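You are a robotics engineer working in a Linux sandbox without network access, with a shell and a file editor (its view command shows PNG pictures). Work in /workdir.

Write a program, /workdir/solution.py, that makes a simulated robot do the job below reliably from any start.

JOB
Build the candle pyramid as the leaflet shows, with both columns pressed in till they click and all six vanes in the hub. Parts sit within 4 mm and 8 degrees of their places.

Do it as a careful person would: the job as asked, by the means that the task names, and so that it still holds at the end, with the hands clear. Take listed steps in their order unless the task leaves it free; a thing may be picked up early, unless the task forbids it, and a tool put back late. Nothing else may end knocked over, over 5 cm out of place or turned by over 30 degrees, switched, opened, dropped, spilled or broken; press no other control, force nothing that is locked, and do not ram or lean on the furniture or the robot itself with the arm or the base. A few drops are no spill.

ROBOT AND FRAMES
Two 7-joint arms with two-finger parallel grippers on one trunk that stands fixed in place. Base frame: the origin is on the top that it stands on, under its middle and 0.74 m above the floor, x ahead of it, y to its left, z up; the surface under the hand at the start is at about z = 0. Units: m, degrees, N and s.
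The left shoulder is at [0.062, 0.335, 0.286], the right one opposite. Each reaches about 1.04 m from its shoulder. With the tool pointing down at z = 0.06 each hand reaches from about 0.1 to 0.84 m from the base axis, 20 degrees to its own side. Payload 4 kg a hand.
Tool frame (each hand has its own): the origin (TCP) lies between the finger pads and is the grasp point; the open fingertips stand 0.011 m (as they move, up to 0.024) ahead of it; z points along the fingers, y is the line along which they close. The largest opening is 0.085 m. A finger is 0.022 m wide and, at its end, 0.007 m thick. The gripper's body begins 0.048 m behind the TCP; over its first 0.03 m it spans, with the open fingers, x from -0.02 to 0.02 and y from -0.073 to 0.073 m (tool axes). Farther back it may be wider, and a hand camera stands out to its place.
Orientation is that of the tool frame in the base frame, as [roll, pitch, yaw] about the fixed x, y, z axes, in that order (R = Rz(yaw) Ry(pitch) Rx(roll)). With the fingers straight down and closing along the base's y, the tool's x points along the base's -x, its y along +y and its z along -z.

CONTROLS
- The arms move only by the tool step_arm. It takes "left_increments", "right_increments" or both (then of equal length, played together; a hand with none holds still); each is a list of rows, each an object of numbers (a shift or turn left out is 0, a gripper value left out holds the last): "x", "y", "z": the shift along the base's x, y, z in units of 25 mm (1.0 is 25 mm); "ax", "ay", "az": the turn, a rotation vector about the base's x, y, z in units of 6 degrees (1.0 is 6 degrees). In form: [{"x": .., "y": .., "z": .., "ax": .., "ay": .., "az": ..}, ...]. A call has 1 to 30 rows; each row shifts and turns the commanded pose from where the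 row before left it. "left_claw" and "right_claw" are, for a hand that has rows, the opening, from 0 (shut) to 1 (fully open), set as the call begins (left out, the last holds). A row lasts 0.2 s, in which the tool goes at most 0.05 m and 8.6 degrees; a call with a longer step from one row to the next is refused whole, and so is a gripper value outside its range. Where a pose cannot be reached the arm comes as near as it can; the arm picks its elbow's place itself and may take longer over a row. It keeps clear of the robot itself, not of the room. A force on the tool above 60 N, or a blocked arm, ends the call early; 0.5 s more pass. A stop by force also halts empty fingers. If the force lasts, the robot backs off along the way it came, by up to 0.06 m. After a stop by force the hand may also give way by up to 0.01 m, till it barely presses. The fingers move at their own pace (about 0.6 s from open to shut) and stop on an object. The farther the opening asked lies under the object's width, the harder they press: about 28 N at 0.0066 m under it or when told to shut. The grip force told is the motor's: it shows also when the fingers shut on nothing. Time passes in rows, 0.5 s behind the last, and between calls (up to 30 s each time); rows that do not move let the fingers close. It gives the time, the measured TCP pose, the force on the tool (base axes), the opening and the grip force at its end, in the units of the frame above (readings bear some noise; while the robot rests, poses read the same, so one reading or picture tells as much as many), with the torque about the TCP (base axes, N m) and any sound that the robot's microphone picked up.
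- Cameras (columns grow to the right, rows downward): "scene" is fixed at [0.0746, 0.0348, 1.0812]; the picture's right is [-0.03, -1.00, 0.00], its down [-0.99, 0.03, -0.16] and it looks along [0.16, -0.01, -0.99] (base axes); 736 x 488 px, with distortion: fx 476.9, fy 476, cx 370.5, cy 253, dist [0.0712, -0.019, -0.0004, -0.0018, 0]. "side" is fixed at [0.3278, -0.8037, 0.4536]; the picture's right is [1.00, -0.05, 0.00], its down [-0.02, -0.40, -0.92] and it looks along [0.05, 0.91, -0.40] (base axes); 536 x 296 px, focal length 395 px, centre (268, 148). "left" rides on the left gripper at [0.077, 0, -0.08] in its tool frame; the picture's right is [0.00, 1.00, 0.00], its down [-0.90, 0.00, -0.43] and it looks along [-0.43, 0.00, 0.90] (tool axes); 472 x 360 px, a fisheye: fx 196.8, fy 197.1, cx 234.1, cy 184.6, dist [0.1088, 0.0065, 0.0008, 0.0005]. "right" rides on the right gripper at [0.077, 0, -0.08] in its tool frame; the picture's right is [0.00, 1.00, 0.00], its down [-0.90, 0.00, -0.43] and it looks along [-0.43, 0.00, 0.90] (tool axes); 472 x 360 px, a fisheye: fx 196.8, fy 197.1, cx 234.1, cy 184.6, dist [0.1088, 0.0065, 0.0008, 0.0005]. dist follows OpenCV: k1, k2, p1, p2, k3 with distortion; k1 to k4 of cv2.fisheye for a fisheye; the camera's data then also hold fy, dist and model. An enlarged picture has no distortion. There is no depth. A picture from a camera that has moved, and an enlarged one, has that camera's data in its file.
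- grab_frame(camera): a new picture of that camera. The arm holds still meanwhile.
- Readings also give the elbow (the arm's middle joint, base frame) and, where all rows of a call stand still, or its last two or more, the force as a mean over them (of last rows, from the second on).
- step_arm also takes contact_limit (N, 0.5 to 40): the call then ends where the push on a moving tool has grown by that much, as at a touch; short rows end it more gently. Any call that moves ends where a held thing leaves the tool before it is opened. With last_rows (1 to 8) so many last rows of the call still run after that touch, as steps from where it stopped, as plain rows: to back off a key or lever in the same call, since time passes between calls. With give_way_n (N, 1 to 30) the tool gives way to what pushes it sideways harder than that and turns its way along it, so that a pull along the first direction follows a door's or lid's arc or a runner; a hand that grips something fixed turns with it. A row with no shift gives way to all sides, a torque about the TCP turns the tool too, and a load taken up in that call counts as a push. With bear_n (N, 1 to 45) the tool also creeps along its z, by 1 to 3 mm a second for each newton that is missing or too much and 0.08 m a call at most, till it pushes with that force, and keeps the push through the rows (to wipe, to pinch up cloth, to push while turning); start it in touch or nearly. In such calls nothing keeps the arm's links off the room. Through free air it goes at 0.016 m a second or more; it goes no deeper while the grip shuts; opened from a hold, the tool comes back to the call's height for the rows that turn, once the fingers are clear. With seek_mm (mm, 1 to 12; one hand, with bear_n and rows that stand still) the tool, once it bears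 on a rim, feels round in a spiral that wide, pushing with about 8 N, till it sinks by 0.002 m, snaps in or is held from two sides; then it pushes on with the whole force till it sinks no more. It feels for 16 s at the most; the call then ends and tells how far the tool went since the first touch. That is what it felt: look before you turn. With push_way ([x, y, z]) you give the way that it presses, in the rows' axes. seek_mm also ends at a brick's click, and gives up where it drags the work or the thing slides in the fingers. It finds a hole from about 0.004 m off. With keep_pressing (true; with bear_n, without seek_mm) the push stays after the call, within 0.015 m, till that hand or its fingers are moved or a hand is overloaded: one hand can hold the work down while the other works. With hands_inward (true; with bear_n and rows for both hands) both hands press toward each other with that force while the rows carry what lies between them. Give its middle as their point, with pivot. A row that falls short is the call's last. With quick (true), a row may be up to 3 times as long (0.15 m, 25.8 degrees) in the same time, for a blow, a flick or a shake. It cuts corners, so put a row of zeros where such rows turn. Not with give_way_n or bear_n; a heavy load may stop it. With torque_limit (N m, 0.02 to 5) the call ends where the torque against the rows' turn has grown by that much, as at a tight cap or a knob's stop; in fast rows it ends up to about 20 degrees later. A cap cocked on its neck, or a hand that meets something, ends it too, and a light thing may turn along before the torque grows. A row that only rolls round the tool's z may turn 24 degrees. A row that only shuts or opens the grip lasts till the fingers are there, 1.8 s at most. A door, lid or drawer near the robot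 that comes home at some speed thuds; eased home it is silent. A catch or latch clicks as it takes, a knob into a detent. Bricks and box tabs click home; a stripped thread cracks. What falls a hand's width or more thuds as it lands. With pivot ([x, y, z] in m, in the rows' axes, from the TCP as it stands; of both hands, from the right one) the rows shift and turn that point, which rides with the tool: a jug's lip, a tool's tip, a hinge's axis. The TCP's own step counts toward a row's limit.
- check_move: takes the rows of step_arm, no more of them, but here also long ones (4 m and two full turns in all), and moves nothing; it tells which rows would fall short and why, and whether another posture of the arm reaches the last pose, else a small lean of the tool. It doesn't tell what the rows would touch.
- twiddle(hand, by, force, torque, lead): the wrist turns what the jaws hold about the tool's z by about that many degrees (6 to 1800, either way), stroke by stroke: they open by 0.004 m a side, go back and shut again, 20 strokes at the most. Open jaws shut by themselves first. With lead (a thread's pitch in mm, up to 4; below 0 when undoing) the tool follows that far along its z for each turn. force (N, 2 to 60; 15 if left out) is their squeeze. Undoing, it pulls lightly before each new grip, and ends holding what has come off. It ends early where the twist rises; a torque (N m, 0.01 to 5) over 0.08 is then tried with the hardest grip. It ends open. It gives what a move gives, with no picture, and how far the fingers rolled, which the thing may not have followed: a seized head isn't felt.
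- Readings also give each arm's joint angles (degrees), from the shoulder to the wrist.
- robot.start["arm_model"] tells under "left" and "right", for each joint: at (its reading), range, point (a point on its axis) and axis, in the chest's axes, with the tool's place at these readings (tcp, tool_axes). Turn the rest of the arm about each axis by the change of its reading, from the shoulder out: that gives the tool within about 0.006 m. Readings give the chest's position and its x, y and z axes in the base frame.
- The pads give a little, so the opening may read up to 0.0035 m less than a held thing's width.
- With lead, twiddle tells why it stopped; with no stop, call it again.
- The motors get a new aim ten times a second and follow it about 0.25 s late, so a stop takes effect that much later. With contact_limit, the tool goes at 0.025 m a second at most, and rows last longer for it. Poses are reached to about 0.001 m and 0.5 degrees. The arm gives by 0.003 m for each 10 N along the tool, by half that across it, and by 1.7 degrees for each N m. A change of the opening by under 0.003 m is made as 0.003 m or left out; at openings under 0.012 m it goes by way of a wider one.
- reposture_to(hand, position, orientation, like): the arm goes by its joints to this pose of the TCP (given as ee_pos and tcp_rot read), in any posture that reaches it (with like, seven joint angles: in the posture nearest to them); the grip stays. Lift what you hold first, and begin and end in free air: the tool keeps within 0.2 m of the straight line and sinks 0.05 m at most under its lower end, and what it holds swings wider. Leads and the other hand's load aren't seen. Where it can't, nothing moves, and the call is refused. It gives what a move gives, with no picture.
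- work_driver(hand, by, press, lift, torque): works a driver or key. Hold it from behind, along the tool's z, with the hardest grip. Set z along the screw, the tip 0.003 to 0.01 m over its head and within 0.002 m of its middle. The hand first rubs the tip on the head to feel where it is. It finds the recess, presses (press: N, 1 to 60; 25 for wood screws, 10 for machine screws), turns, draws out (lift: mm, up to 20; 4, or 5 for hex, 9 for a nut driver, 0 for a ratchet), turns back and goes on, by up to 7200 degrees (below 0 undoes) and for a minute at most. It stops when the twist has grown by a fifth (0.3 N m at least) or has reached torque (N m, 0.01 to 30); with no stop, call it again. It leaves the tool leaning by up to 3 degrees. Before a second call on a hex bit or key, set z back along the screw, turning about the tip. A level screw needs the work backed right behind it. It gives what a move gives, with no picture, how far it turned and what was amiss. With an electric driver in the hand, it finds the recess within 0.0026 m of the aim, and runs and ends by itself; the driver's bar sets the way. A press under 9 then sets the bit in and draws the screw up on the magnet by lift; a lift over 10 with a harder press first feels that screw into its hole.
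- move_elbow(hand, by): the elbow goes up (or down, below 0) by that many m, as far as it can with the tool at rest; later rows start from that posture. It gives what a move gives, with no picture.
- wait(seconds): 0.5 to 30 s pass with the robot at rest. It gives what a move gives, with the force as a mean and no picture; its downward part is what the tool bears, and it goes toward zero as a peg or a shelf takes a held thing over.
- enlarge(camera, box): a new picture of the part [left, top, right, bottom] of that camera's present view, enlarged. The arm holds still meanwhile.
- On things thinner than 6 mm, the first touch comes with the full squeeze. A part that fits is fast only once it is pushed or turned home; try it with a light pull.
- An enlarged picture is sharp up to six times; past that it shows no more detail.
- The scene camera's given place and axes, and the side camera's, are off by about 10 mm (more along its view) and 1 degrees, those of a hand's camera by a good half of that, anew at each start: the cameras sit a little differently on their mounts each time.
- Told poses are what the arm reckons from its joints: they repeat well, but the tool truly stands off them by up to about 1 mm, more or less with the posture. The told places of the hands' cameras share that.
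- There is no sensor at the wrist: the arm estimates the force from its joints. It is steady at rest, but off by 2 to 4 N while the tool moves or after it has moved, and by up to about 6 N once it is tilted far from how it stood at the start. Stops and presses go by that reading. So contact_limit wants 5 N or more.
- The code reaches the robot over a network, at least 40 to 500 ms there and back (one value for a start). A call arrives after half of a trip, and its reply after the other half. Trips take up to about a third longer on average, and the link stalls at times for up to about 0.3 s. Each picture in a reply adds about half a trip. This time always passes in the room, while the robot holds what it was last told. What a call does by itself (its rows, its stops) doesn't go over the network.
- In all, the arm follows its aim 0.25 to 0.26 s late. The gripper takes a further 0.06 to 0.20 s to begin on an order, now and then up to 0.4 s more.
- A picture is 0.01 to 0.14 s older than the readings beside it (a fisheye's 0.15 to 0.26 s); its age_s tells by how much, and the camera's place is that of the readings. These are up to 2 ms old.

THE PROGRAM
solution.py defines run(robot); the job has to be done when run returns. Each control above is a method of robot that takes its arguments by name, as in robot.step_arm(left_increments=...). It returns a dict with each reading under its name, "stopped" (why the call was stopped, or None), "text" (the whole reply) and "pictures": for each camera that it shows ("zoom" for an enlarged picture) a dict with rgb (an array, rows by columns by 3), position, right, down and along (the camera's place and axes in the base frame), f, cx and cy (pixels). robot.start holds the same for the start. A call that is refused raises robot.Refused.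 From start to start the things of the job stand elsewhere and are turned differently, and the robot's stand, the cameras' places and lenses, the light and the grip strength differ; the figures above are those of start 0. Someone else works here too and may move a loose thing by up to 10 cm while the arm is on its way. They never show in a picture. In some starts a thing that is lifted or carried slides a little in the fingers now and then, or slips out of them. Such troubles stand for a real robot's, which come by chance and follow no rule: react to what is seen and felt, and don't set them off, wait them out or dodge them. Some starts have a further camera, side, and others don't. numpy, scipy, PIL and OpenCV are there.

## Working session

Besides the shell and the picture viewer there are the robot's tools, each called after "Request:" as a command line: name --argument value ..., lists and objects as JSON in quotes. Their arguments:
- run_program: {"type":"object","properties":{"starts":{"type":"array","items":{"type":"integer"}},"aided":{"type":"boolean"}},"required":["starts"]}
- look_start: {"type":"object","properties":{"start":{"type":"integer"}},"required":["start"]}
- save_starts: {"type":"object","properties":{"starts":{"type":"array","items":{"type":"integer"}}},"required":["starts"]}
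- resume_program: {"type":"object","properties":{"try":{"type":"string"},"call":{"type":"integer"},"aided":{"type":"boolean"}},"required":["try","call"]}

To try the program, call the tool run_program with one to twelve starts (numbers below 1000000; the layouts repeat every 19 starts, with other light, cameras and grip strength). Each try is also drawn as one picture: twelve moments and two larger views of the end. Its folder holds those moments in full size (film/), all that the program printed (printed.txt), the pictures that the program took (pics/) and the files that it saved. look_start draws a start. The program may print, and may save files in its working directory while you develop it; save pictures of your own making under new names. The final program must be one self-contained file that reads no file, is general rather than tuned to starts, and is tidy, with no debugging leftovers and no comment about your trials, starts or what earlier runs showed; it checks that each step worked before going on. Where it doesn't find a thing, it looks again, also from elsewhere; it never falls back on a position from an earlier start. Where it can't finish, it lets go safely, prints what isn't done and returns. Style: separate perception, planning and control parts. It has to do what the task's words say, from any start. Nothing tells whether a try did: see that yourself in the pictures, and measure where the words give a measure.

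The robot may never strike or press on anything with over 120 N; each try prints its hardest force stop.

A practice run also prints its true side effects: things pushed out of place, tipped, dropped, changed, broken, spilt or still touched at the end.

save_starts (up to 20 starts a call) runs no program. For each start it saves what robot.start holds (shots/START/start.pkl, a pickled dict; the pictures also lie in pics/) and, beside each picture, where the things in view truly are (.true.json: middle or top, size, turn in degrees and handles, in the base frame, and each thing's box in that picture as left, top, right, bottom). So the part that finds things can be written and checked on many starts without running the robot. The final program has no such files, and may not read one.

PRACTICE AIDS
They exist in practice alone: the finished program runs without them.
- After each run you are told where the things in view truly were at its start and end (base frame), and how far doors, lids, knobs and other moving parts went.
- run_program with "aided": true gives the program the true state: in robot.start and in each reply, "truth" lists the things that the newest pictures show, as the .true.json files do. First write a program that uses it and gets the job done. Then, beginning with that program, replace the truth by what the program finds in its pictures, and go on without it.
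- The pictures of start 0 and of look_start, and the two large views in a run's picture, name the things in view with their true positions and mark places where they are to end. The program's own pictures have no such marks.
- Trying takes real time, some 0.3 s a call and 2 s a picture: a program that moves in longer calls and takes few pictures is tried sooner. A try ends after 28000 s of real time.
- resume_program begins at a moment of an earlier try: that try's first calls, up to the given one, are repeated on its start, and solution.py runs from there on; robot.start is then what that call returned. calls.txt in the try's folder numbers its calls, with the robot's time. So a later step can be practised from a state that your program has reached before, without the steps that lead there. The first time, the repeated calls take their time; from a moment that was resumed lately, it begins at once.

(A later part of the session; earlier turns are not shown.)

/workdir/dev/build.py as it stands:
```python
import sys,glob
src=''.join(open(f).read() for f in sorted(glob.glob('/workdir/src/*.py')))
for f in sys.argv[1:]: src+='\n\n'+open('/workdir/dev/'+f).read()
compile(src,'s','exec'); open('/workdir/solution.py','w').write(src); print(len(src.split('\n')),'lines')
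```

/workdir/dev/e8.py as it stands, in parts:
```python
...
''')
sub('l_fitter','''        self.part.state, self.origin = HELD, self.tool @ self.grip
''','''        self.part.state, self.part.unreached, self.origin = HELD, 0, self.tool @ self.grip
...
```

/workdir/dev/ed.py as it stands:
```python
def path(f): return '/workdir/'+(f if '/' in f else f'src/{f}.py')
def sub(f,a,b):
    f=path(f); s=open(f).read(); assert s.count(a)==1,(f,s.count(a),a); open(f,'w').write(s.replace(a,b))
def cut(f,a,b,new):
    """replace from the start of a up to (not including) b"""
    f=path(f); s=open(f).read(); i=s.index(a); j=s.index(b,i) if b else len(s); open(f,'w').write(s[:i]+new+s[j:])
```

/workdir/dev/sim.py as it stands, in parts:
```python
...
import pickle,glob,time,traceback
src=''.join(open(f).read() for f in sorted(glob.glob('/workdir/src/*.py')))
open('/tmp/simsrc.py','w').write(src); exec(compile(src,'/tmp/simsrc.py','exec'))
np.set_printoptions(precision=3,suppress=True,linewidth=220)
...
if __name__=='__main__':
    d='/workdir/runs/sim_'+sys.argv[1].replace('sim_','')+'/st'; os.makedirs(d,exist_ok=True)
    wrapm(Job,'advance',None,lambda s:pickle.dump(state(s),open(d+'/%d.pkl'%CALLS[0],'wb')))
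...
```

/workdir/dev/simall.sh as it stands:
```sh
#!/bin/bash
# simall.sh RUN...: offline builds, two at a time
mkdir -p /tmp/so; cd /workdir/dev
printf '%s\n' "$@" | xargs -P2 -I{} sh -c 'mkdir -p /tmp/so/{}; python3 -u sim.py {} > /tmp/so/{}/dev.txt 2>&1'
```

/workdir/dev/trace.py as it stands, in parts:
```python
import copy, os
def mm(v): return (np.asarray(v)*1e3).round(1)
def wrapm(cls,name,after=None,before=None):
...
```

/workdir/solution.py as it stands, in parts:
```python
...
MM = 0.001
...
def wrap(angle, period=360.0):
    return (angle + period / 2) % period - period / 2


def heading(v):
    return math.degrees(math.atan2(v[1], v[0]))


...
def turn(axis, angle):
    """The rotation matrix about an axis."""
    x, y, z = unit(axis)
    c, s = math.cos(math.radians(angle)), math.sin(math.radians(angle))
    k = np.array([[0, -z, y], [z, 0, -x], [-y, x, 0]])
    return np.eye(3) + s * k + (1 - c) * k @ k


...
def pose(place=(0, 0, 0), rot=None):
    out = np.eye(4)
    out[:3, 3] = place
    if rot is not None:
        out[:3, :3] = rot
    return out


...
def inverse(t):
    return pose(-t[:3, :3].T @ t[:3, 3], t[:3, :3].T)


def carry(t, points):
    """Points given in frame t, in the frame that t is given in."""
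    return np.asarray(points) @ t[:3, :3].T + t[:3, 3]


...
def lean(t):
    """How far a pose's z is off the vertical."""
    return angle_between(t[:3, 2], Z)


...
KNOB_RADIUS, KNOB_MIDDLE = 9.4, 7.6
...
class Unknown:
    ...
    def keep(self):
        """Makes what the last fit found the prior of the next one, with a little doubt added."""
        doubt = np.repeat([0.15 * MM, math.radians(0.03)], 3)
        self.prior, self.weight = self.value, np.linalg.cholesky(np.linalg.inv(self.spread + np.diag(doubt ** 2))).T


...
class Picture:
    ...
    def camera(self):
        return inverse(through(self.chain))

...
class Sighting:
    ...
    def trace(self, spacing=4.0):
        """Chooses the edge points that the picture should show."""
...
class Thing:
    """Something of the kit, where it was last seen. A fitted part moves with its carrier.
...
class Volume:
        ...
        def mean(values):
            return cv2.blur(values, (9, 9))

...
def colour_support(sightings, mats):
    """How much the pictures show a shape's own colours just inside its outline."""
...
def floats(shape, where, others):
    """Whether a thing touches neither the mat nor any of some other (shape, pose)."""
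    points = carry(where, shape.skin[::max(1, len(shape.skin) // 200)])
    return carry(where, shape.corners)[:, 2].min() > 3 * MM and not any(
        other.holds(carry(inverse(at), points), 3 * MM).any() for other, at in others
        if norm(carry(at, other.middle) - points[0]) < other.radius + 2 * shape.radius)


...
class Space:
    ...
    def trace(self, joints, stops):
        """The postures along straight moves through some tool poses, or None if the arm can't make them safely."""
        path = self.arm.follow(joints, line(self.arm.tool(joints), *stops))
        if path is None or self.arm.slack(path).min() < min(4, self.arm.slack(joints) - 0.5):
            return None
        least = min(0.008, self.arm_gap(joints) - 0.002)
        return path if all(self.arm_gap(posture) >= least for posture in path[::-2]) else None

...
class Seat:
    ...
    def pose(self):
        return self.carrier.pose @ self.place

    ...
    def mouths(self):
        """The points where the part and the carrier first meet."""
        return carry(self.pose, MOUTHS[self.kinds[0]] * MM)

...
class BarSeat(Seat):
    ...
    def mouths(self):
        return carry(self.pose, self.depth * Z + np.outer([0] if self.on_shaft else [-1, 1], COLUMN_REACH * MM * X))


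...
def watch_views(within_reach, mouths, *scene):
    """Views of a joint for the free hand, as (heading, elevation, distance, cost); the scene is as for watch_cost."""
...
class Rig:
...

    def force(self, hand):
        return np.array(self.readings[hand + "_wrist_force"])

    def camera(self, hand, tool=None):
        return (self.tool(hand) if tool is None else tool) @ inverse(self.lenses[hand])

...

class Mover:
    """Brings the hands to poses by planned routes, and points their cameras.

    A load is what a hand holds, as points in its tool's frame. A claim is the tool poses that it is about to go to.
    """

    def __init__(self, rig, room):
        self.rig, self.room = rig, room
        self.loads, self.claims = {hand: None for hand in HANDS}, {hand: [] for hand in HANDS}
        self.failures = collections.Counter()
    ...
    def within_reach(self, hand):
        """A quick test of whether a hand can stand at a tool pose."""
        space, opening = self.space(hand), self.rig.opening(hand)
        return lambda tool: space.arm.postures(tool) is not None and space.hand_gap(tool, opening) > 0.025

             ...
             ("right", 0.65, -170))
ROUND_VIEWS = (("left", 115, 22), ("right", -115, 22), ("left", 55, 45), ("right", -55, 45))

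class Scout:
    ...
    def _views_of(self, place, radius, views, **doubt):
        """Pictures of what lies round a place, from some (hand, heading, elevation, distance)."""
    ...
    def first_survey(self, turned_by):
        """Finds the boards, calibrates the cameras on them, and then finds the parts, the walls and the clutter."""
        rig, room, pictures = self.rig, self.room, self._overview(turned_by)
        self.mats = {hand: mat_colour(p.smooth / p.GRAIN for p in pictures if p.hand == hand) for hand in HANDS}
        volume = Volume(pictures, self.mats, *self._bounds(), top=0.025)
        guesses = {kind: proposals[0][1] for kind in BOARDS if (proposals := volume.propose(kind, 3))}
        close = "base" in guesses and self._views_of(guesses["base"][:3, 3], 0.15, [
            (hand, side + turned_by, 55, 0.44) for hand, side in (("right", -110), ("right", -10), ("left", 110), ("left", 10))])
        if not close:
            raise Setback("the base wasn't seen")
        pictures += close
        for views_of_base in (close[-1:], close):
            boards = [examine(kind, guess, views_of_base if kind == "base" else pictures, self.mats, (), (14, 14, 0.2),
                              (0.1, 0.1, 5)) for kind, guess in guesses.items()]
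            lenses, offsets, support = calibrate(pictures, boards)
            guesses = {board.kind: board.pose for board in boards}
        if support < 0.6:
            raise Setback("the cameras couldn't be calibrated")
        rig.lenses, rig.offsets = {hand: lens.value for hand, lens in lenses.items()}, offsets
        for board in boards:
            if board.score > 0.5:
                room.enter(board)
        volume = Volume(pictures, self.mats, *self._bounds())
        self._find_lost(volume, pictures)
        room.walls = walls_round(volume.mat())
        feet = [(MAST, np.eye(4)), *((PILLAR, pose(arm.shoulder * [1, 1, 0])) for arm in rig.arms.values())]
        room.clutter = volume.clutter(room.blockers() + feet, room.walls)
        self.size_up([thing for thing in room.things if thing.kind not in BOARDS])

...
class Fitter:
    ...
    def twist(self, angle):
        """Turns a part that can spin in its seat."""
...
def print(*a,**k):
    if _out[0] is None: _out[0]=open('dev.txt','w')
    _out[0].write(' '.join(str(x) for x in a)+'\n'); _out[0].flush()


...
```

```bash
cd /workdir/dev; sed "s#/workdir/src/#/tmp/src_028/#; s#/tmp/simsrc.py#/tmp/simsrc_old.py#g; s#runs/sim_'#runs/sim_old_'#" sim.py > /tmp/sim_old.py; for s in 73 74; do (python3 -u /tmp/sim_old.py 028_start$s > /tmp/old_$s.txt 2>&1 &) ; done; sleep 120; for s in 73 74; do echo "== $s"; grep -E "PLAN.*(Spot| bar )|Setback|built|Not fitted|END|Error" /tmp/old_$s.txt | cut -c1-150; done
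```

```text
== 73
Setback: no bar could be taken.
PLAN t663 c304 bar [453.6 -44.1   5. ] lean 0 left Spot cost 0/22 tilt 20 side -135 cpu 45
Setback: no bar could be taken.
Setback: no bar could be taken.
Not fitted: 1 bar, 2 knob, 1 hub, 6 vane
END t 697 cpu 45
== 74
Setback: the right hand didn't arrive: blocked.
Setback: the right hand didn't arrive: blocked.
Setback: the right hand didn't arrive: blocked.
Setback: the right hand didn't arrive: blocked.
Setback: the right hand didn't arrive: blocked.
Not fitted: 2 tree or toadstool, 4 candle, 1 bar, 2 knob, 1 hub, 6 vane
END t 387 cpu 32
```

```bash
cd /workdir; awk 'length>126{print FILENAME":"FNR": "$0}' src/*.py; python3 dev/build.py; python3 - <<'EOF'
import ast,re,collections
s=open('/workdir/solution.py').read(); t=ast.parse(s)
words=collections.Counter(re.findall(r'\w+',s))
for n in ast.walk(t):
    if isinstance(n,(ast.FunctionDef,ast.ClassDef)) and words[n.name]<2 and not n.name.startswith('__'): print('unused def',n.name)
    if isinstance(n,ast.Name) and isinstance(n.ctx,ast.Store) and words[n.id]<2: print('unused name',n.id,n.lineno)
    if isinstance(n,ast.Attribute) and isinstance(n.ctx,ast.Store) and words[n.attr]<2: print('unused attr',n.attr,n.lineno)
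    if isinstance(n,(ast.Import,ast.ImportFrom)):
        for a in n.names:
            if words[(a.asname or a.name).split('.')[0]]<2: print('unused import',a.name)
    if isinstance(n,ast.FunctionDef):
        used={m.id for m in ast.walk(n) if isinstance(m,ast.Name) and isinstance(m.ctx,ast.Load)}
        for a in n.args.args:
            if a.arg not in used and a.arg not in('self','cls'): print('unused arg',n.name,a.arg)
        for m in ast.walk(n):
            if isinstance(m,ast.Name) and isinstance(m.ctx,ast.Store) and m.id not in used and m.id!='_': print('unused local',n.name,m.id)
EOF
grep -n -E "print\(|open\(|pickle|truth|TODO|start [0-9]" solution.py; head -40 solution.py; grep -n "^# [A-Z]" solution.py
```

```text
src/f_find.py:186:     inner, outer = np.vstack([inner[keep], middles]), np.vstack([outer[keep], outer[keep[np.arange(len(middles)) % len(keep)]]])
src/f_find.py:254:     return Thing(kind, found, support * min(1.0, 0.2 + colour_support(sightings, mats)) * (1 - 0.2 * floats(shape, found, blockers)))
src/f_find.py:323:     return pose(ball[:3, 3] - min(ball[2, 3], KNOB_MIDDLE * MM) * Z) if lean(ball) < 33 else ball @ pose(-KNOB_MIDDLE * MM * Z)
src/g_motion.py:56:         return np.linspace(self.shoulder * [1, 1, 0], self.shoulder, 12), np.array([59, 59] + [67] * 6 + [70, 76, 80, 80]) * MM
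src/g_motion.py:261:         asides = [length * turn(Z, home + angle)[:, 0] for length in (0.05, 0.1, 0.16) for angle in (0, 45, -45, 90, -90, 180)]
src/k_scout.py:52:             (hand, side + turned_by, 55, 0.44) for hand, side in (("right", -110), ("right", -10), ("left", 110), ("left", 10))])
src/k_scout.py:149:         views, present = watch_views(self.mover.within_reach(watcher), *scene), carry(inverse(rig.camera(watcher)), mouths.mean(0))
src/m_job.py:61:             angle, seat = min(((wrap(side - heading(s.pose[:3, 3] - home[:3, 3])), s) for s in seats), key=lambda e: abs(e[0]))
3095 lines
unused def run
unused def force
3068:                print(f"Setback: {setback}.")
3082:        print("Not fitted: " + ", ".join(f"{count} {kind}" for kind, count in missing.items()) if missing
3090:        print("Nothing is done: no camera showed the work top.")
"""Builds the candle pyramid of the leaflet with a two-armed robot.

The file has these parts, in this order: geometry, the shapes of the kit, perception, planning, control, the job.
Lengths are in metres and angles in degrees, unless a name or a docstring says otherwise.
"""
import collections
import contextlib
import functools
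import heapq
import itertools
import math
import re
from dataclasses import dataclass, replace

import cv2
import numpy as np
from scipy import ndimage
from scipy.spatial import ConvexHull, cKDTree
from scipy.spatial.transform import Rotation

# ======================================================================================================================
# Geometry
# ======================================================================================================================

MM = 0.001
X, Y, Z = np.eye(3)
HANDS = ("left", "right")


def unit(v):
    v = np.asarray(v, float)
    return v / np.maximum(np.linalg.norm(v, axis=-1, keepdims=True), 1e-12)


def norm(v):
    return np.linalg.norm(v, axis=-1)


def wrap(angle, period=360.0):
    return (angle + period / 2) % period - period / 2
22:# Geometry
153:# Shapes: things are unions of convex solids, with holes marked on their faces
307:# Shapes of the kit and of the gripper, in millimetres. A part's z is its axis in the pyramid.
453:# Perception 1: fitting shapes to the edges in pictures
707:# Perception 2: the room and what is known to stand in it
856:# Perception 3: finding the parts by their colours, and checking them by their edges
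1295:# Planning 1: postures and ways of the arms
1602:# Planning 2: seats, grasps and views
1607:# Resting poses as (roll, pitch), in ranks: a part is fitted from the first rank, and turned over to it from the next.
1612:# Further poses, as (roll, pitch, height), from which a part settles into a resting pose when it is let go.
2109:# Control 1: the robot's calls
2381:# Control 2: taking pictures to keep track of the things
2598:# Control 3: taking a part and fitting it
2900:# The job
```

```bash
cd /workdir; sed -n 178,190p src/f_find.py; echo ...; sed -n 245,256p src/f_find.py; echo ...; sed -n 316,324p src/f_find.py; echo ...; sed -n 52,57p src/g_motion.py; sed -n 258,264p src/g_motion.py; grep -n "\.force(" dev/*.py | head
```

```text
    index = index[::max(1, len(index) // 300)]
    index = index[~shape.hides(eye, shape.points[index], -0.04 * MM)]
    points, outward = carry(rest, shape.points[index]), unit(shape.outward[index] @ rest[:3, :3].T * [1, 1, 0])
    depth = np.clip(0.07 * shape.radius, 2.5 * MM, 6 * MM)
    inner, outer, owners = points - depth * outward, points + 1.5 * depth * outward, shape.owner[index]
    keep = np.flatnonzero(~shape.hides(eye, carry(inverse(rest), outer * [1, 1, 0]), 0.5 * MM))
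    keep = keep[::max(1, len(keep) // 36)]
    middles = carry(rest, [solid.middle for solid in shape.solids])
    inner, outer = np.vstack([inner[keep], middles]), np.vstack([outer[keep], outer[keep[np.arange(len(middles)) % len(keep)]]])
    names = [shape.solids[k].colour for k in [*owners[keep], *range(len(middles))]]
    usable = np.array([name in COLOURS for name in names]) & (inner[:, 2] < 0.15)
    colours = np.array([COLOURS.index(name) for name in itertools.compress(names, usable)])
    weights = 1 / np.sqrt(np.bincount(colours)[colours])
...
        return Thing(kind, guess)
    guess = shifted(guess, best_shift(sightings, Thing(kind, guess), np.array(reach) * MM))
    pictures = [sighting.picture for sighting in sightings]
    place = Unknown(guess @ pose(shape.middle), np.array(reach) / 2, twist)
    sightings = [Sighting(picture, shape, [place, pose(-shape.middle)], blockers) for picture in pictures]
    support = fit(sightings, [place], rounds=(6, 4.5, 3.5, 2.5))
    found = place.value @ pose(-shape.middle)
    if kind in HOLE_PERIODS and not spun and support > 0.25:
        return examine(kind, best_spin(kind, found, pictures[:3], blockers), pictures, mats, blockers, reach, twist, True)
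    return Thing(kind, found, support * min(1.0, 0.2 + colour_support(sightings, mats)) * (1 - 0.2 * floats(shape, found, blockers)))


...

    ways, middle = unit(np.random.default_rng(0).normal(size=(6000, 3))), knob.middle
    ball, sightings = fit_ball(-Z, 0.004)
    for _ in range(2):
        middle = ball[:3, 3]
        evidence = sum(hole_evidence(sighting, middle, ways) for sighting in sightings) - 0.12 * ways[:, 2]
        ball, sightings = fit_ball(ways[evidence.argmax()], 0.0)
    return pose(ball[:3, 3] - min(ball[2, 3], KNOB_MIDDLE * MM) * Z) if lean(ball) < 33 else ball @ pose(-KNOB_MIDDLE * MM * Z)

...

    @property
    def foot(self):
        """The pillar and the shoulder as balls, (middles, radii), with the room that the robot keeps round them."""
        return np.linspace(self.shoulder * [1, 1, 0], self.shoulder, 12), np.array([59, 59] + [67] * 6 + [70, 76, 80, 80]) * MM

        """A pose at some height that a free straight move leads to, and its posture: right above, if there is room."""
        least, top = min(0.003, self.gap(tool, opening, load) - MM), raised(tool, height)
        home = heading(self.arm.shoulder - tool[:3, 3])
        asides = [length * turn(Z, home + angle)[:, 0] for length in (0.05, 0.1, 0.16) for angle in (0, 45, -45, 90, -90, 180)]
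        fallback = None, None
        for aside in [np.zeros(3), *asides]:
            out = shifted(top, aside)
dev/trace.py:35:def a_press(s,r,c,hand,goal,*a): print('  press',T(s),'asked',mm(goal[2,3]-c[2,3]),'got',mm(s.tool(hand)[:3,3]-c[:3,3]),'Fmax',FMAX[0],'F',s.force(hand),'tw' if a else '')
dev/trace.py:38:wrapm(Fitter,'insert',lambda s,r,c,st:print(' inserted',T(s.rig),'clicked',s.clicked,'off',mm(s.part.pose[:3,3]-st.pose[:3,3]),'F',s.rig.force(s.hand)))
dev/trace.py:41:    if step==.0012: FMAX[0]=s.force(hand)
dev/trace.py:44:    if VERB[0]>2 and stops and step<.02: print('    glide',mm(stops[-1][:3,3]-c[:3,3]),'miss',mm(s.tool(hand)[:3,3]-stops[-1][:3,3]),'%.2f'%np.degrees(norm(difference(stops[-1],s.tool(hand))[3:])),'F',s.force(hand))
dev/x1.py:9:        rig._play(h,[at(z)],.0012); print(z,mm(rig.tool(h)[:3,3]-at(0)[:3,3]),rig.force(h))
```

```bash
cd /workdir/dev; cat > /tmp/e.py <<'EOF'
from ed import *
sub('f_find','''    inner, outer = np.vstack([inner[keep], middles]), np.vstack([outer[keep], outer[keep[np.arange(len(middles)) % len(keep)]]])
''','''    inner = np.vstack([inner[keep], middles])
    outer = np.vstack([outer[keep], outer[keep[np.arange(len(middles)) % len(keep)]]])
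''')
sub('f_find','''    return Thing(kind, found, support * min(1.0, 0.2 + colour_support(sightings, mats)) * (1 - 0.2 * floats(shape, found, blockers)))
''','''    score = support * min(1.0, 0.2 + colour_support(sightings, mats))
    return Thing(kind, found, score * (1 - 0.2 * floats(shape, found, blockers)))
''')
sub('f_find','''    return pose(ball[:3, 3] - min(ball[2, 3], KNOB_MIDDLE * MM) * Z) if lean(ball) < 33 else ball @ pose(-KNOB_MIDDLE * MM * Z)
''','''    if lean(ball) < 33:
        return pose(ball[:3, 3] - min(ball[2, 3], KNOB_MIDDLE * MM) * Z)
    return ball @ pose(-KNOB_MIDDLE * MM * Z)
''')
sub('g_motion','''        return np.linspace(self.shoulder * [1, 1, 0], self.shoulder, 12), np.array([59, 59] + [67] * 6 + [70, 76, 80, 80]) * MM
''','''        radii = np.array([59, 59] + [67] * 6 + [70, 76, 80, 80]) * MM
        return np.linspace(self.shoulder * [1, 1, 0], self.shoulder, len(radii)), radii
''')
sub('g_motion','''        asides = [length * turn(Z, home + angle)[:, 0] for length in (0.05, 0.1, 0.16) for angle in (0, 45, -45, 90, -90, 180)]
''','''        asides = [length * turn(Z, home + angle)[:, 0]
                  for length in (0.05, 0.1, 0.16) for angle in (0, 45, -45, 90, -90, 180)]
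''')
sub('k_scout','''        close = "base" in guesses and self._views_of(guesses["base"][:3, 3], 0.15, [
            (hand, side + turned_by, 55, 0.44) for hand, side in (("right", -110), ("right", -10), ("left", 110), ("left", 10))])
''','''        views = [(hand, side + turned_by, 55, 0.44) for hand, side in BASE_VIEWS]
        close = "base" in guesses and self._views_of(guesses["base"][:3, 3], 0.15, views)
''')
sub('k_scout','''ROUND_VIEWS = (''','''BASE_VIEWS = (("right", -110), ("right", -10), ("left", 110), ("left", 10))
ROUND_VIEWS = (''')
sub('k_scout','''        views, present = watch_views(self.mover.within_reach(watcher), *scene), carry(inverse(rig.camera(watcher)), mouths.mean(0))
''','''        views = watch_views(self.mover.within_reach(watcher), *scene)
        present = carry(inverse(rig.camera(watcher)), mouths.mean(0))
''')
sub('m_job','''            angle, seat = min(((wrap(side - heading(s.pose[:3, 3] - home[:3, 3])), s) for s in seats), key=lambda e: abs(e[0]))
''','''            twists = [(wrap(side - heading(seat.pose[:3, 3] - home[:3, 3])), seat) for seat in seats]
            angle, seat = min(twists, key=lambda twist: abs(twist[0]))
''')
sub('i_control','''    def force(self, hand):
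        return np.array(self.readings[hand + "_wrist_force"])

''','')
sub('j_mover','''class Mover:
''','''# ======================================================================================================================
# Control 2: moving the hands about
# ======================================================================================================================

class Mover:
''')
sub('k_scout','# Control 2: taking','# Control 3: taking')
sub('l_fitter','# Control 3: taking','# Control 4: taking')
sub('dev/trace.py','def mm(v):','Rig.force=lambda s,hand:np.array(s.readings[hand+"_wrist_force"])\ndef mm(v):')
EOF
PYTHONPATH=.:$PYTHONPATH python3 /tmp/e.py; grep -n "force" devbase.py tools.py | head; rm -rf /tmp/so; timeout 400 ./simall.sh 029_start68 029_start71; grep -H -E "Setback|built|Not fitted|END|Error" /tmp/so/*/dev.txt; cd ..; python3 dev/build.py; tail -12 solution.py; md5sum solution.py; cp solution.py /tmp/final_030.py
```

```text
/tmp/so/029_start68/dev.txt:Setback: the left hand found no way to the vane.
/tmp/so/029_start68/dev.txt:Setback: the right hand found no way to the vane.
/tmp/so/029_start68/dev.txt:The pyramid is built.
/tmp/so/029_start68/dev.txt:END t 1170 cpu 118
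/tmp/so/029_start71/dev.txt:The pyramid is built.
/tmp/so/029_start71/dev.txt:END t 1234 cpu 114
3105 lines
              else "The pyramid is built.")


def run(robot):
    rig = Rig(robot)
    walls = find_walls([robot.start["pictures"]["scene"]]) or find_walls(rig.wide_pictures())
    if walls is None:
        print("Nothing is done: no camera showed the work top.")
        return
    job = Job(rig, walls)
    job.build()
    job.finish()
caed2639adf75034a75970e29a811282  solution.py
```

Request:
run_program --starts '[58,59,60,66,82,87]'

```text
start 58: the program ran to its end; ended at 2067 s after 974 calls; force stops 0; side effects: none; picture: runs/030_start58/film.png
truly, at the start (base frame, m): round pyramid base middle [0.261, 0.06, 0.015], turned 8.0 degrees; red column knob middle [0.222, -0.312, 0.009], turned 175.0 degrees; red column knob middle [0.178, -0.287, 0.009], turned -173.0 degrees; white turntable middle [0.571, -0.196, 0.095], turned 169.0 degrees; small toadstool middle [0.572, -0.106, 0.018], turned 120.0 degrees; small fir tree middle [0.506, -0.306, 0.027], turned -4.0 degrees; small fir tree middle [0.461, -0.021, 0.027], turned 104.0 degrees; red candle middle [0.376, -0.208, 0.034], turned -94.0 degrees; red candle middle [0.373, -0.263, 0.034], turned -94.0 degrees; red candle middle [0.436, -0.212, 0.034], turned -94.0 degrees; red candle middle [0.432, -0.267, 0.034], turned -94.0 degrees; cross bar middle [0.445, 0.106, 0.005], turned 117.0 degrees; red vane hub middle [0.117, -0.124, 0.011], turned -42.0 degrees; wooden vane middle [0.28, 0.332, 0.021], turned 90.0 degrees; wooden vane middle [0.263, 0.434, 0.006], turned -17.0 degrees; wooden vane middle [0.413, 0.401, 0.007], turned 33.0 degrees
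truly, at the end (base frame, m): round pyramid base middle [0.26, 0.06, 0.015], turned 8.0 degrees; red column knob middle [0.197, 0.052, 0.16], turned 153.0 degrees; red column knob middle [0.323, 0.069, 0.16], turned 121.0 degrees; white turntable middle [0.26, 0.06, 0.099], turned 9.0 degrees; small toadstool middle [0.28, 0.076, 0.044], turned -121.0 degrees; small fir tree middle [0.264, 0.036, 0.053], turned -138.0 degrees; small fir tree middle [0.237, 0.069, 0.053], turned 79.0 degrees; red candle middle [0.312, 0.013, 0.046], turned -102.0 degrees; red candle middle [0.208, 0.107, 0.046], turned 164.0 degrees; red candle middle [0.223, 0.001, 0.046], turned -128.0 degrees; red candle middle [0.297, 0.12, 0.046], turned -84.0 degrees; cross bar middle [0.26, 0.06, 0.146], turned 8.0 degrees; red vane hub middle [0.26, 0.06, 0.189], turned -20.0 degrees; wooden vane middle [0.25, 0.12, 0.2], turned 100.0 degrees; wooden vane middle [0.204, 0.081, 0.2], turned 160.0 degrees; wooden vane middle [0.271, 0.001, 0.2], turned -80.0 degrees
Setback: the vane has turned in the fingers.
Setback: the left hand didn't arrive: stopped in row 10 (left hand): the held thing left the tool; the commanded pose is now the measured one.
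Setback: the fingers missed the vane.
The pyramid is built.

start 59: the program ran to its end; ended at 1477 s after 826 calls; force stops 0; side effects: none; picture: runs/030_start59/film.png
truly, at the start (base frame, m): round pyramid base middle [0.312, -0.099, 0.015], turned -89.0 degrees; red column knob middle [0.582, -0.329, 0.009], turned -41.0 degrees; red column knob middle [0.109, -0.273, 0.009], turned 102.0 degrees; white turntable middle [0.447, -0.252, 0.099], turned -91.0 degrees; small toadstool middle [0.246, -0.36, 0.018], turned -178.0 degrees; small fir tree middle [0.211, -0.283, 0.027], turned 80.0 degrees; small fir tree middle [0.331, -0.457, 0.027], turned 93.0 degrees; red candle middle [0.384, -0.349, 0.034], turned -91.0 degrees; red candle middle [0.383, -0.404, 0.034], turned -91.0 degrees; red candle middle [0.444, -0.35, 0.034], turned -91.0 degrees; red candle middle [0.443, -0.405, 0.034], turned -91.0 degrees; cross bar middle [0.5, 0.056, 0.005], turned -86.0 degrees; red vane hub middle [0.151, 0.124, 0.011], turned -95.0 degrees; wooden vane middle [0.214, 0.23, 0.007], turned 153.0 degrees; wooden vane middle [0.393, 0.047, 0.006], turned 163.0 degrees; wooden vane middle [0.384, 0.31, 0.007], turned 174.0 degrees
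truly, at the end (base frame, m): round pyramid base middle [0.312, -0.099, 0.015], turned -90.0 degrees; red column knob middle [0.312, -0.163, 0.16], turned 39.0 degrees; red column knob middle [0.313, -0.035, 0.161], turned 87.0 degrees; white turntable middle [0.312, -0.099, 0.099], turned -31.0 degrees; small toadstool middle [0.3, -0.077, 0.044], turned -44.0 degrees; small fir tree middle [0.3, -0.12, 0.053], turned -142.0 degrees; small fir tree middle [0.337, -0.099, 0.052], turned 158.0 degrees; red candle middle [0.367, -0.054, 0.046], turned -22.0 degrees; red candle middle [0.259, -0.054, 0.046], turned 130.0 degrees; red candle middle [0.366, -0.144, 0.046], turned -29.0 degrees; red candle middle [0.259, -0.144, 0.046], turned -3.0 degrees; cross bar middle [0.312, -0.099, 0.146], turned -90.0 degrees; red vane hub middle [0.313, -0.099, 0.189], turned -153.0 degrees; wooden vane middle [0.259, -0.127, 0.2], turned -153.0 degrees; wooden vane middle [0.262, -0.066, 0.2], turned 147.0 degrees; wooden vane middle [0.315, -0.039, 0.2], turned 87.0 degrees
Setback: the vane isn't where it was.
The pyramid is built.

start 60: the program ran to its end; ended at 1952 s after 951 calls; force stops 0; side effects: none; picture: runs/030_start60/film.png
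truly, at the start (base frame, m): round pyramid base middle [0.341, 0.024, 0.015], turned -90.0 degrees; red column knob middle [0.027, -0.15, 0.009], turned -6.0 degrees; red column knob middle [0.182, -0.306, 0.009], turned 60.0 degrees; white turntable middle [0.452, -0.143, 0.099], turned -90.0 degrees; small toadstool middle [0.206, 0.064, 0.018], turned 47.0 degrees; small fir tree middle [0.513, -0.313, 0.027], turned -26.0 degrees; small fir tree middle [0.264, -0.329, 0.027], turned -148.0 degrees; red candle middle [0.39, -0.241, 0.034], turned -90.0 degrees; red candle middle [0.39, -0.296, 0.034], turned -90.0 degrees; red candle middle [0.45, -0.241, 0.034], turned -90.0 degrees; red candle middle [0.45, -0.296, 0.034], turned -90.0 degrees; cross bar middle [0.482, 0.041, 0.005], turned 77.0 degrees; red vane hub middle [0.613, -0.164, 0.011], turned 143.0 degrees; wooden vane middle [0.124, 0.048, 0.006], turned -77.0 degrees; wooden vane middle [0.272, 0.178, 0.021], turned -90.0 degrees; wooden vane middle [0.342, 0.303, 0.021], turned 90.0 degrees
truly, at the end (base frame, m): round pyramid base middle [0.34, 0.03, 0.015], turned -91.0 degrees; red column knob middle [0.341, 0.094, 0.161], turned 112.0 degrees; red column knob middle [0.34, -0.034, 0.16], turned -6.0 degrees; white turntable middle [0.34, 0.03, 0.099], turned 89.0 degrees; small toadstool middle [0.327, 0.052, 0.044], turned -130.0 degrees; small fir tree middle [0.365, 0.03, 0.053], turned 12.0 degrees; small fir tree middle [0.327, 0.009, 0.053], turned 57.0 degrees; red candle middle [0.394, -0.015, 0.046], turned -59.0 degrees; red candle middle [0.286, -0.014, 0.046], turned 136.0 degrees; red candle middle [0.394, 0.075, 0.046], turned -14.0 degrees; red candle middle [0.287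, 0.076, 0.046], turned -73.0 degrees; cross bar middle [0.339, 0.031, 0.146], turned 90.0 degrees; red vane hub middle [0.34, 0.03, 0.189], turned -133.0 degrees; wooden vane middle [0.357, -0.027, 0.2], turned -73.0 degrees; wooden vane middle [0.281, 0.044, 0.2], turned 167.0 degrees; wooden vane middle [0.381, 0.074, 0.2], turned 47.0 degrees
Setback: the left hand found no way to the vane.
Setback: the vane and its seat weren't seen well.
Setback: the fingers missed the vane.
The pyramid is built.

start 66: the program ran to its end; ended at 1823 s after 887 calls; force stops 0; side effects: none; picture: runs/030_start66/film.png
truly, at the start (base frame, m): round pyramid base middle [0.332, 0.005, 0.015], turned -90.0 degrees; red column knob middle [0.168, -0.066, 0.009], turned -85.0 degrees; red column knob middle [0.254, -0.346, 0.009], turned 118.0 degrees; white turntable middle [0.571, -0.205, 0.095], turned -71.0 degrees; small toadstool middle [0.464, -0.346, 0.018], turned -117.0 degrees; small fir tree middle [0.18, -0.019, 0.027], turned 98.0 degrees; small fir tree middle [0.211, -0.253, 0.027], turned 155.0 degrees; red candle middle [0.392, -0.255, 0.034], turned -90.0 degrees; red candle middle [0.392, -0.31, 0.034], turned -90.0 degrees; red candle middle [0.452, -0.255, 0.034], turned -90.0 degrees; red candle middle [0.452, -0.31, 0.034], turned -90.0 degrees; cross bar middle [0.474, -0.023, 0.005], turned 88.0 degrees; red vane hub middle [0.216, -0.163, 0.011], turned 22.0 degrees; wooden vane middle [0.145, 0.252, 0.007], turned 154.0 degrees; wooden vane middle [0.322, 0.164, 0.006], turned -55.0 degrees; wooden vane middle [0.342, 0.303, 0.021], turned 90.0 degrees
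truly, at the end (base frame, m): round pyramid base middle [0.333, 0.005, 0.015], turned -90.0 degrees; red column knob middle [0.333, 0.069, 0.16], turned -30.0 degrees; red column knob middle [0.333, -0.058, 0.16], turned 95.0 degrees; white turntable middle [0.333, 0.005, 0.099], turned 90.0 degrees; small toadstool middle [0.357, 0.005, 0.044], turned 132.0 degrees; small fir tree middle [0.32, 0.027, 0.053], turned 167.0 degrees; small fir tree middle [0.32, -0.016, 0.053], turned 4.0 degrees; red candle middle [0.387, -0.039, 0.046], turned -62.0 degrees; red candle middle [0.279, -0.04, 0.046], turned 118.0 degrees; red candle middle [0.386, 0.051, 0.046], turned 1.0 degrees; red candle middle [0.279, 0.051, 0.046], turned -44.0 degrees; cross bar middle [0.333, 0.006, 0.146], turned 90.0 degrees; red vane hub middle [0.333, 0.005, 0.189], turned 40.0 degrees; wooden vane middle [0.276, 0.026, 0.2], turned 160.0 degrees; wooden vane middle [0.389, -0.016, 0.2], turned -20.0 degrees; wooden vane middle [0.342, -0.054, 0.2], turned -80.0 degrees
Setback: the left hand didn't arrive: stopped in row 5 (left hand): the held thing left the tool; the commanded pose is now the measured one.
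Setback: the vane can't be brought to its place as it is held.
The pyramid is built.

start 82: the program ran to its end; ended at 4088 s after 1655 calls; force stops 0; side effects: none; picture: runs/030_start82/film.png
truly, at the start (base frame, m): round pyramid base middle [0.307, -0.078, 0.015], turned -90.0 degrees; red column knob middle [0.144, -0.222, 0.009], turned 30.0 degrees; red column knob middle [0.058, -0.408, 0.009], turned 7.0 degrees; white turntable middle [0.599, -0.339, 0.095], turned -143.0 degrees; small toadstool middle [0.435, -0.219, 0.009], turned -91.0 degrees; small fir tree middle [0.315, -0.494, 0.009], turned -149.0 degrees; small fir tree middle [0.177, -0.277, 0.027], turned -155.0 degrees; red candle middle [0.354, -0.367, 0.034], turned -77.0 degrees; red candle middle [0.367, -0.42, 0.034], turned -77.0 degrees; red candle middle [0.412, -0.353, 0.034], turned -77.0 degrees; red candle middle [0.425, -0.407, 0.034], turned -77.0 degrees; cross bar middle [0.466, -0.044, 0.005], turned -99.0 degrees; red vane hub middle [0.123, -0.104, 0.011], turned -52.0 degrees; wooden vane middle [0.272, 0.203, 0.021], turned 90.0 degrees; wooden vane middle [0.139, 0.201, 0.007], turned -14.0 degrees; wooden vane middle [0.342, 0.203, 0.021], turned 90.0 degrees
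truly, at the end (base frame, m): round pyramid base middle [0.307, -0.081, 0.015], turned -89.0 degrees; red column knob middle [0.307, -0.145, 0.16], turned 35.0 degrees; red column knob middle [-0.006, -0.435, 0.009], turned 36.0 degrees; white turntable middle [0.307, -0.081, 0.099], turned 151.0 degrees; small toadstool middle [0.32, -0.102, 0.044], turned 56.0 degrees; small fir tree middle [0.282, -0.081, 0.053], turned 41.0 degrees; small fir tree middle [0.319, -0.059, 0.053], turned 170.0 degrees; red candle middle [0.253, -0.036, 0.046], turned 31.0 degrees; red candle middle [0.361, -0.125, 0.046], turned -87.0 degrees; red candle middle [0.36, -0.035, 0.046], turned -167.0 degrees; red candle middle [0.254, -0.126, 0.046], turned 164.0 degrees; cross bar middle [0.307, -0.081, 0.146], turned -89.0 degrees; red vane hub middle [0.123, -0.104, 0.011], turned -52.0 degrees; wooden vane middle [0.272, 0.203, 0.021], turned 90.0 degrees; wooden vane middle [0.139, 0.201, 0.007], turned -14.0 degrees; wooden vane middle [0.342, 0.203, 0.021], turned 90.0 degrees
Setback: the column isn't where it was.
Setback: the toadstool and its seat weren't seen well.
Setback: the right hand was stopped: stopped in row 5 (right hand): the held thing left the tool; the commanded pose is now the measured one.
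Setback: the right hand didn't arrive: stopped in row 4 (right hand): the held thing left the tool; the commanded pose is now the measured one.
Setback: the right hand didn't arrive: stopped in row 6 (right hand): the held thing left the tool; the commanded pose is now the measured one.
Setback: no knob could be taken.
Setback: the knob isn't where it was.
Setback: no knob could be taken.
Setback: the knob isn't where it was.
Setback: no knob could be taken.
Setback: the knob isn't where it was.
Setback: no knob could be taken.
Setback: the knob isn't where it was.
Setback: no knob could be taken.
Setback: the knob isn't where it was.
Setback: no knob could be taken.
Setback: the knob isn't where it was.
Setback: no knob could be taken.
Setback: the knob isn't where it was.
Setback: no knob could be taken.
Setback: the knob isn't where it was.
Setback: no knob could be taken.
Setback: the knob isn't where it was.
Setback: no knob could be taken.
Not fitted: 1 knob, 1 hub, 6 vane

start 87: the program ran to its end; ended at 2887 s after 1395 calls; force stops 0; side effects: none; picture: runs/030_start87/film.png
truly, at the start (base frame, m): round pyramid base middle [0.244, 0.044, 0.015], turned 91.0 degrees; red column knob middle [0.468, -0.257, 0.009], turned -12.0 degrees; red column knob middle [0.076, -0.07, 0.009], turned 69.0 degrees; white turntable middle [0.56, -0.218, 0.095], turned 151.0 degrees; small toadstool middle [0.41, 0.068, 0.009], turned -158.0 degrees; small fir tree middle [0.458, 0.107, 0.027], turned 154.0 degrees; small fir tree middle [0.148, -0.12, 0.027], turned 3.0 degrees; red candle middle [0.342, -0.205, 0.034], turned -90.0 degrees; red candle middle [0.342, -0.26, 0.034], turned -90.0 degrees; red candle middle [0.402,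 -0.205, 0.034], turned -90.0 degrees; red candle middle [0.402, -0.26, 0.034], turned -90.0 degrees; cross bar middle [0.385, 0.068, 0.005], turned -92.0 degrees; red vane hub middle [0.044, -0.181, 0.011], turned -38.0 degrees; wooden vane middle [0.352, 0.208, 0.007], turned -28.0 degrees; wooden vane middle [0.046, 0.214, 0.007], turned -70.0 degrees; wooden vane middle [0.304, 0.357, 0.021], turned 86.0 degrees
truly, at the end (base frame, m): round pyramid base middle [0.244, 0.042, 0.015], turned 91.0 degrees; red column knob middle [0.246, -0.021, 0.161], turned -34.0 degrees; red column knob middle [0.243, 0.107, 0.16], turned 133.0 degrees; white turntable middle [0.245, 0.042, 0.099], turned -90.0 degrees; small toadstool middle [0.22, 0.042, 0.044], turned 131.0 degrees; small fir tree middle [0.257, 0.021, 0.053], turned -118.0 degrees; small fir tree middle [0.257, 0.064, 0.053], turned -21.0 degrees; red candle middle [0.299, -0.001, 0.046], turned -145.0 degrees; red candle middle [0.19, 0.086, 0.046], turned -97.0 degrees; red candle middle [0.192, -0.004, 0.046], turned 162.0 degrees; red candle middle [0.297, 0.089, 0.046], turned 162.0 degrees; cross bar middle [0.244, 0.042, 0.146], turned -89.0 degrees; red vane hub middle [0.245, 0.043, 0.189], turned 47.0 degrees; wooden vane middle [0.228, 0.1, 0.2], turned 106.0 degrees; wooden vane middle [0.286, 0.086, 0.2], turned 47.0 degrees; wooden vane middle [0.262, -0.015, 0.2], turned -73.0 degrees
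Setback: the left hand didn't arrive: stopped in row 11 (left hand): the held thing left the tool; the commanded pose is now the measured one.
Setback: the knob isn't where it was.
Setback: the fingers missed the knob.
Setback: the right hand didn't arrive: stopped in row 8 (right hand): the held thing left the tool; the commanded pose is now the measured one.
Setback: the knob didn't go in.
Setback: the vane has turned in the fingers.
Setback: the right hand found no way to the vane.
The pyramid is built.
```

View /workdir/runs/030_start82/film.png

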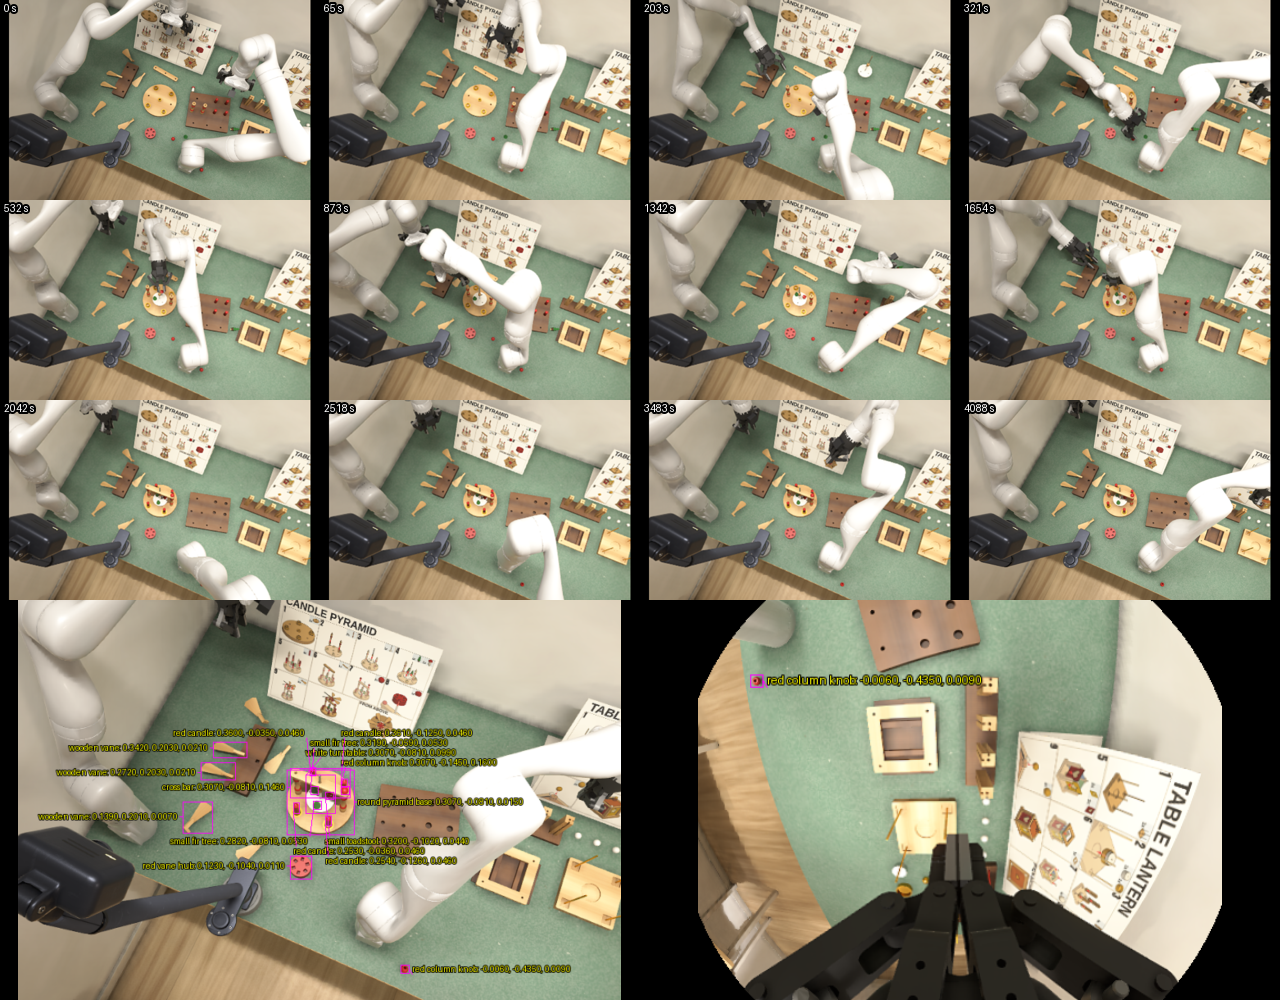

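```bash
cd /workdir/runs/030_start82; ls; ls pics | wc -l; head -5 calls.txt | cut -c1-250; grep -n -i -E "left the tool|refus" calls.txt | cut -c1-220; grep -A14 -E "PLAN.*knob" ../028_start63/dev.txt | grep -E "PLAN|confirm|picked|Setback" | cut -c1-150
```

```text
calls.txt
film
film.png
pics
printed.txt
solution.py
1198
1 7.5 s step_arm
2 10.1 s step_arm
3 10.2 s enlarge
4 10.3 s enlarge
5 10.5 s enlarge
PLAN t1017 c551 knob [ 143.3 -222.2    8.5] lean 0 left Seat cost 32/103 tilt 30 side 76 cpu 94
 confirm 0.99 [ 0.1 -0.1  0.1] 1.2 pic 144
 picked t1041 c560 opening 18.7
PLAN t1109 c592 knob [  57.2 -408.2    8.5] lean 0 right Seat cost 44/143 tilt 45 side -92 cpu 97
 confirm 0.82 [-0.4  0.5  0.3] 1.6 pic 154
 picked t1129 c602 opening 18.5
```

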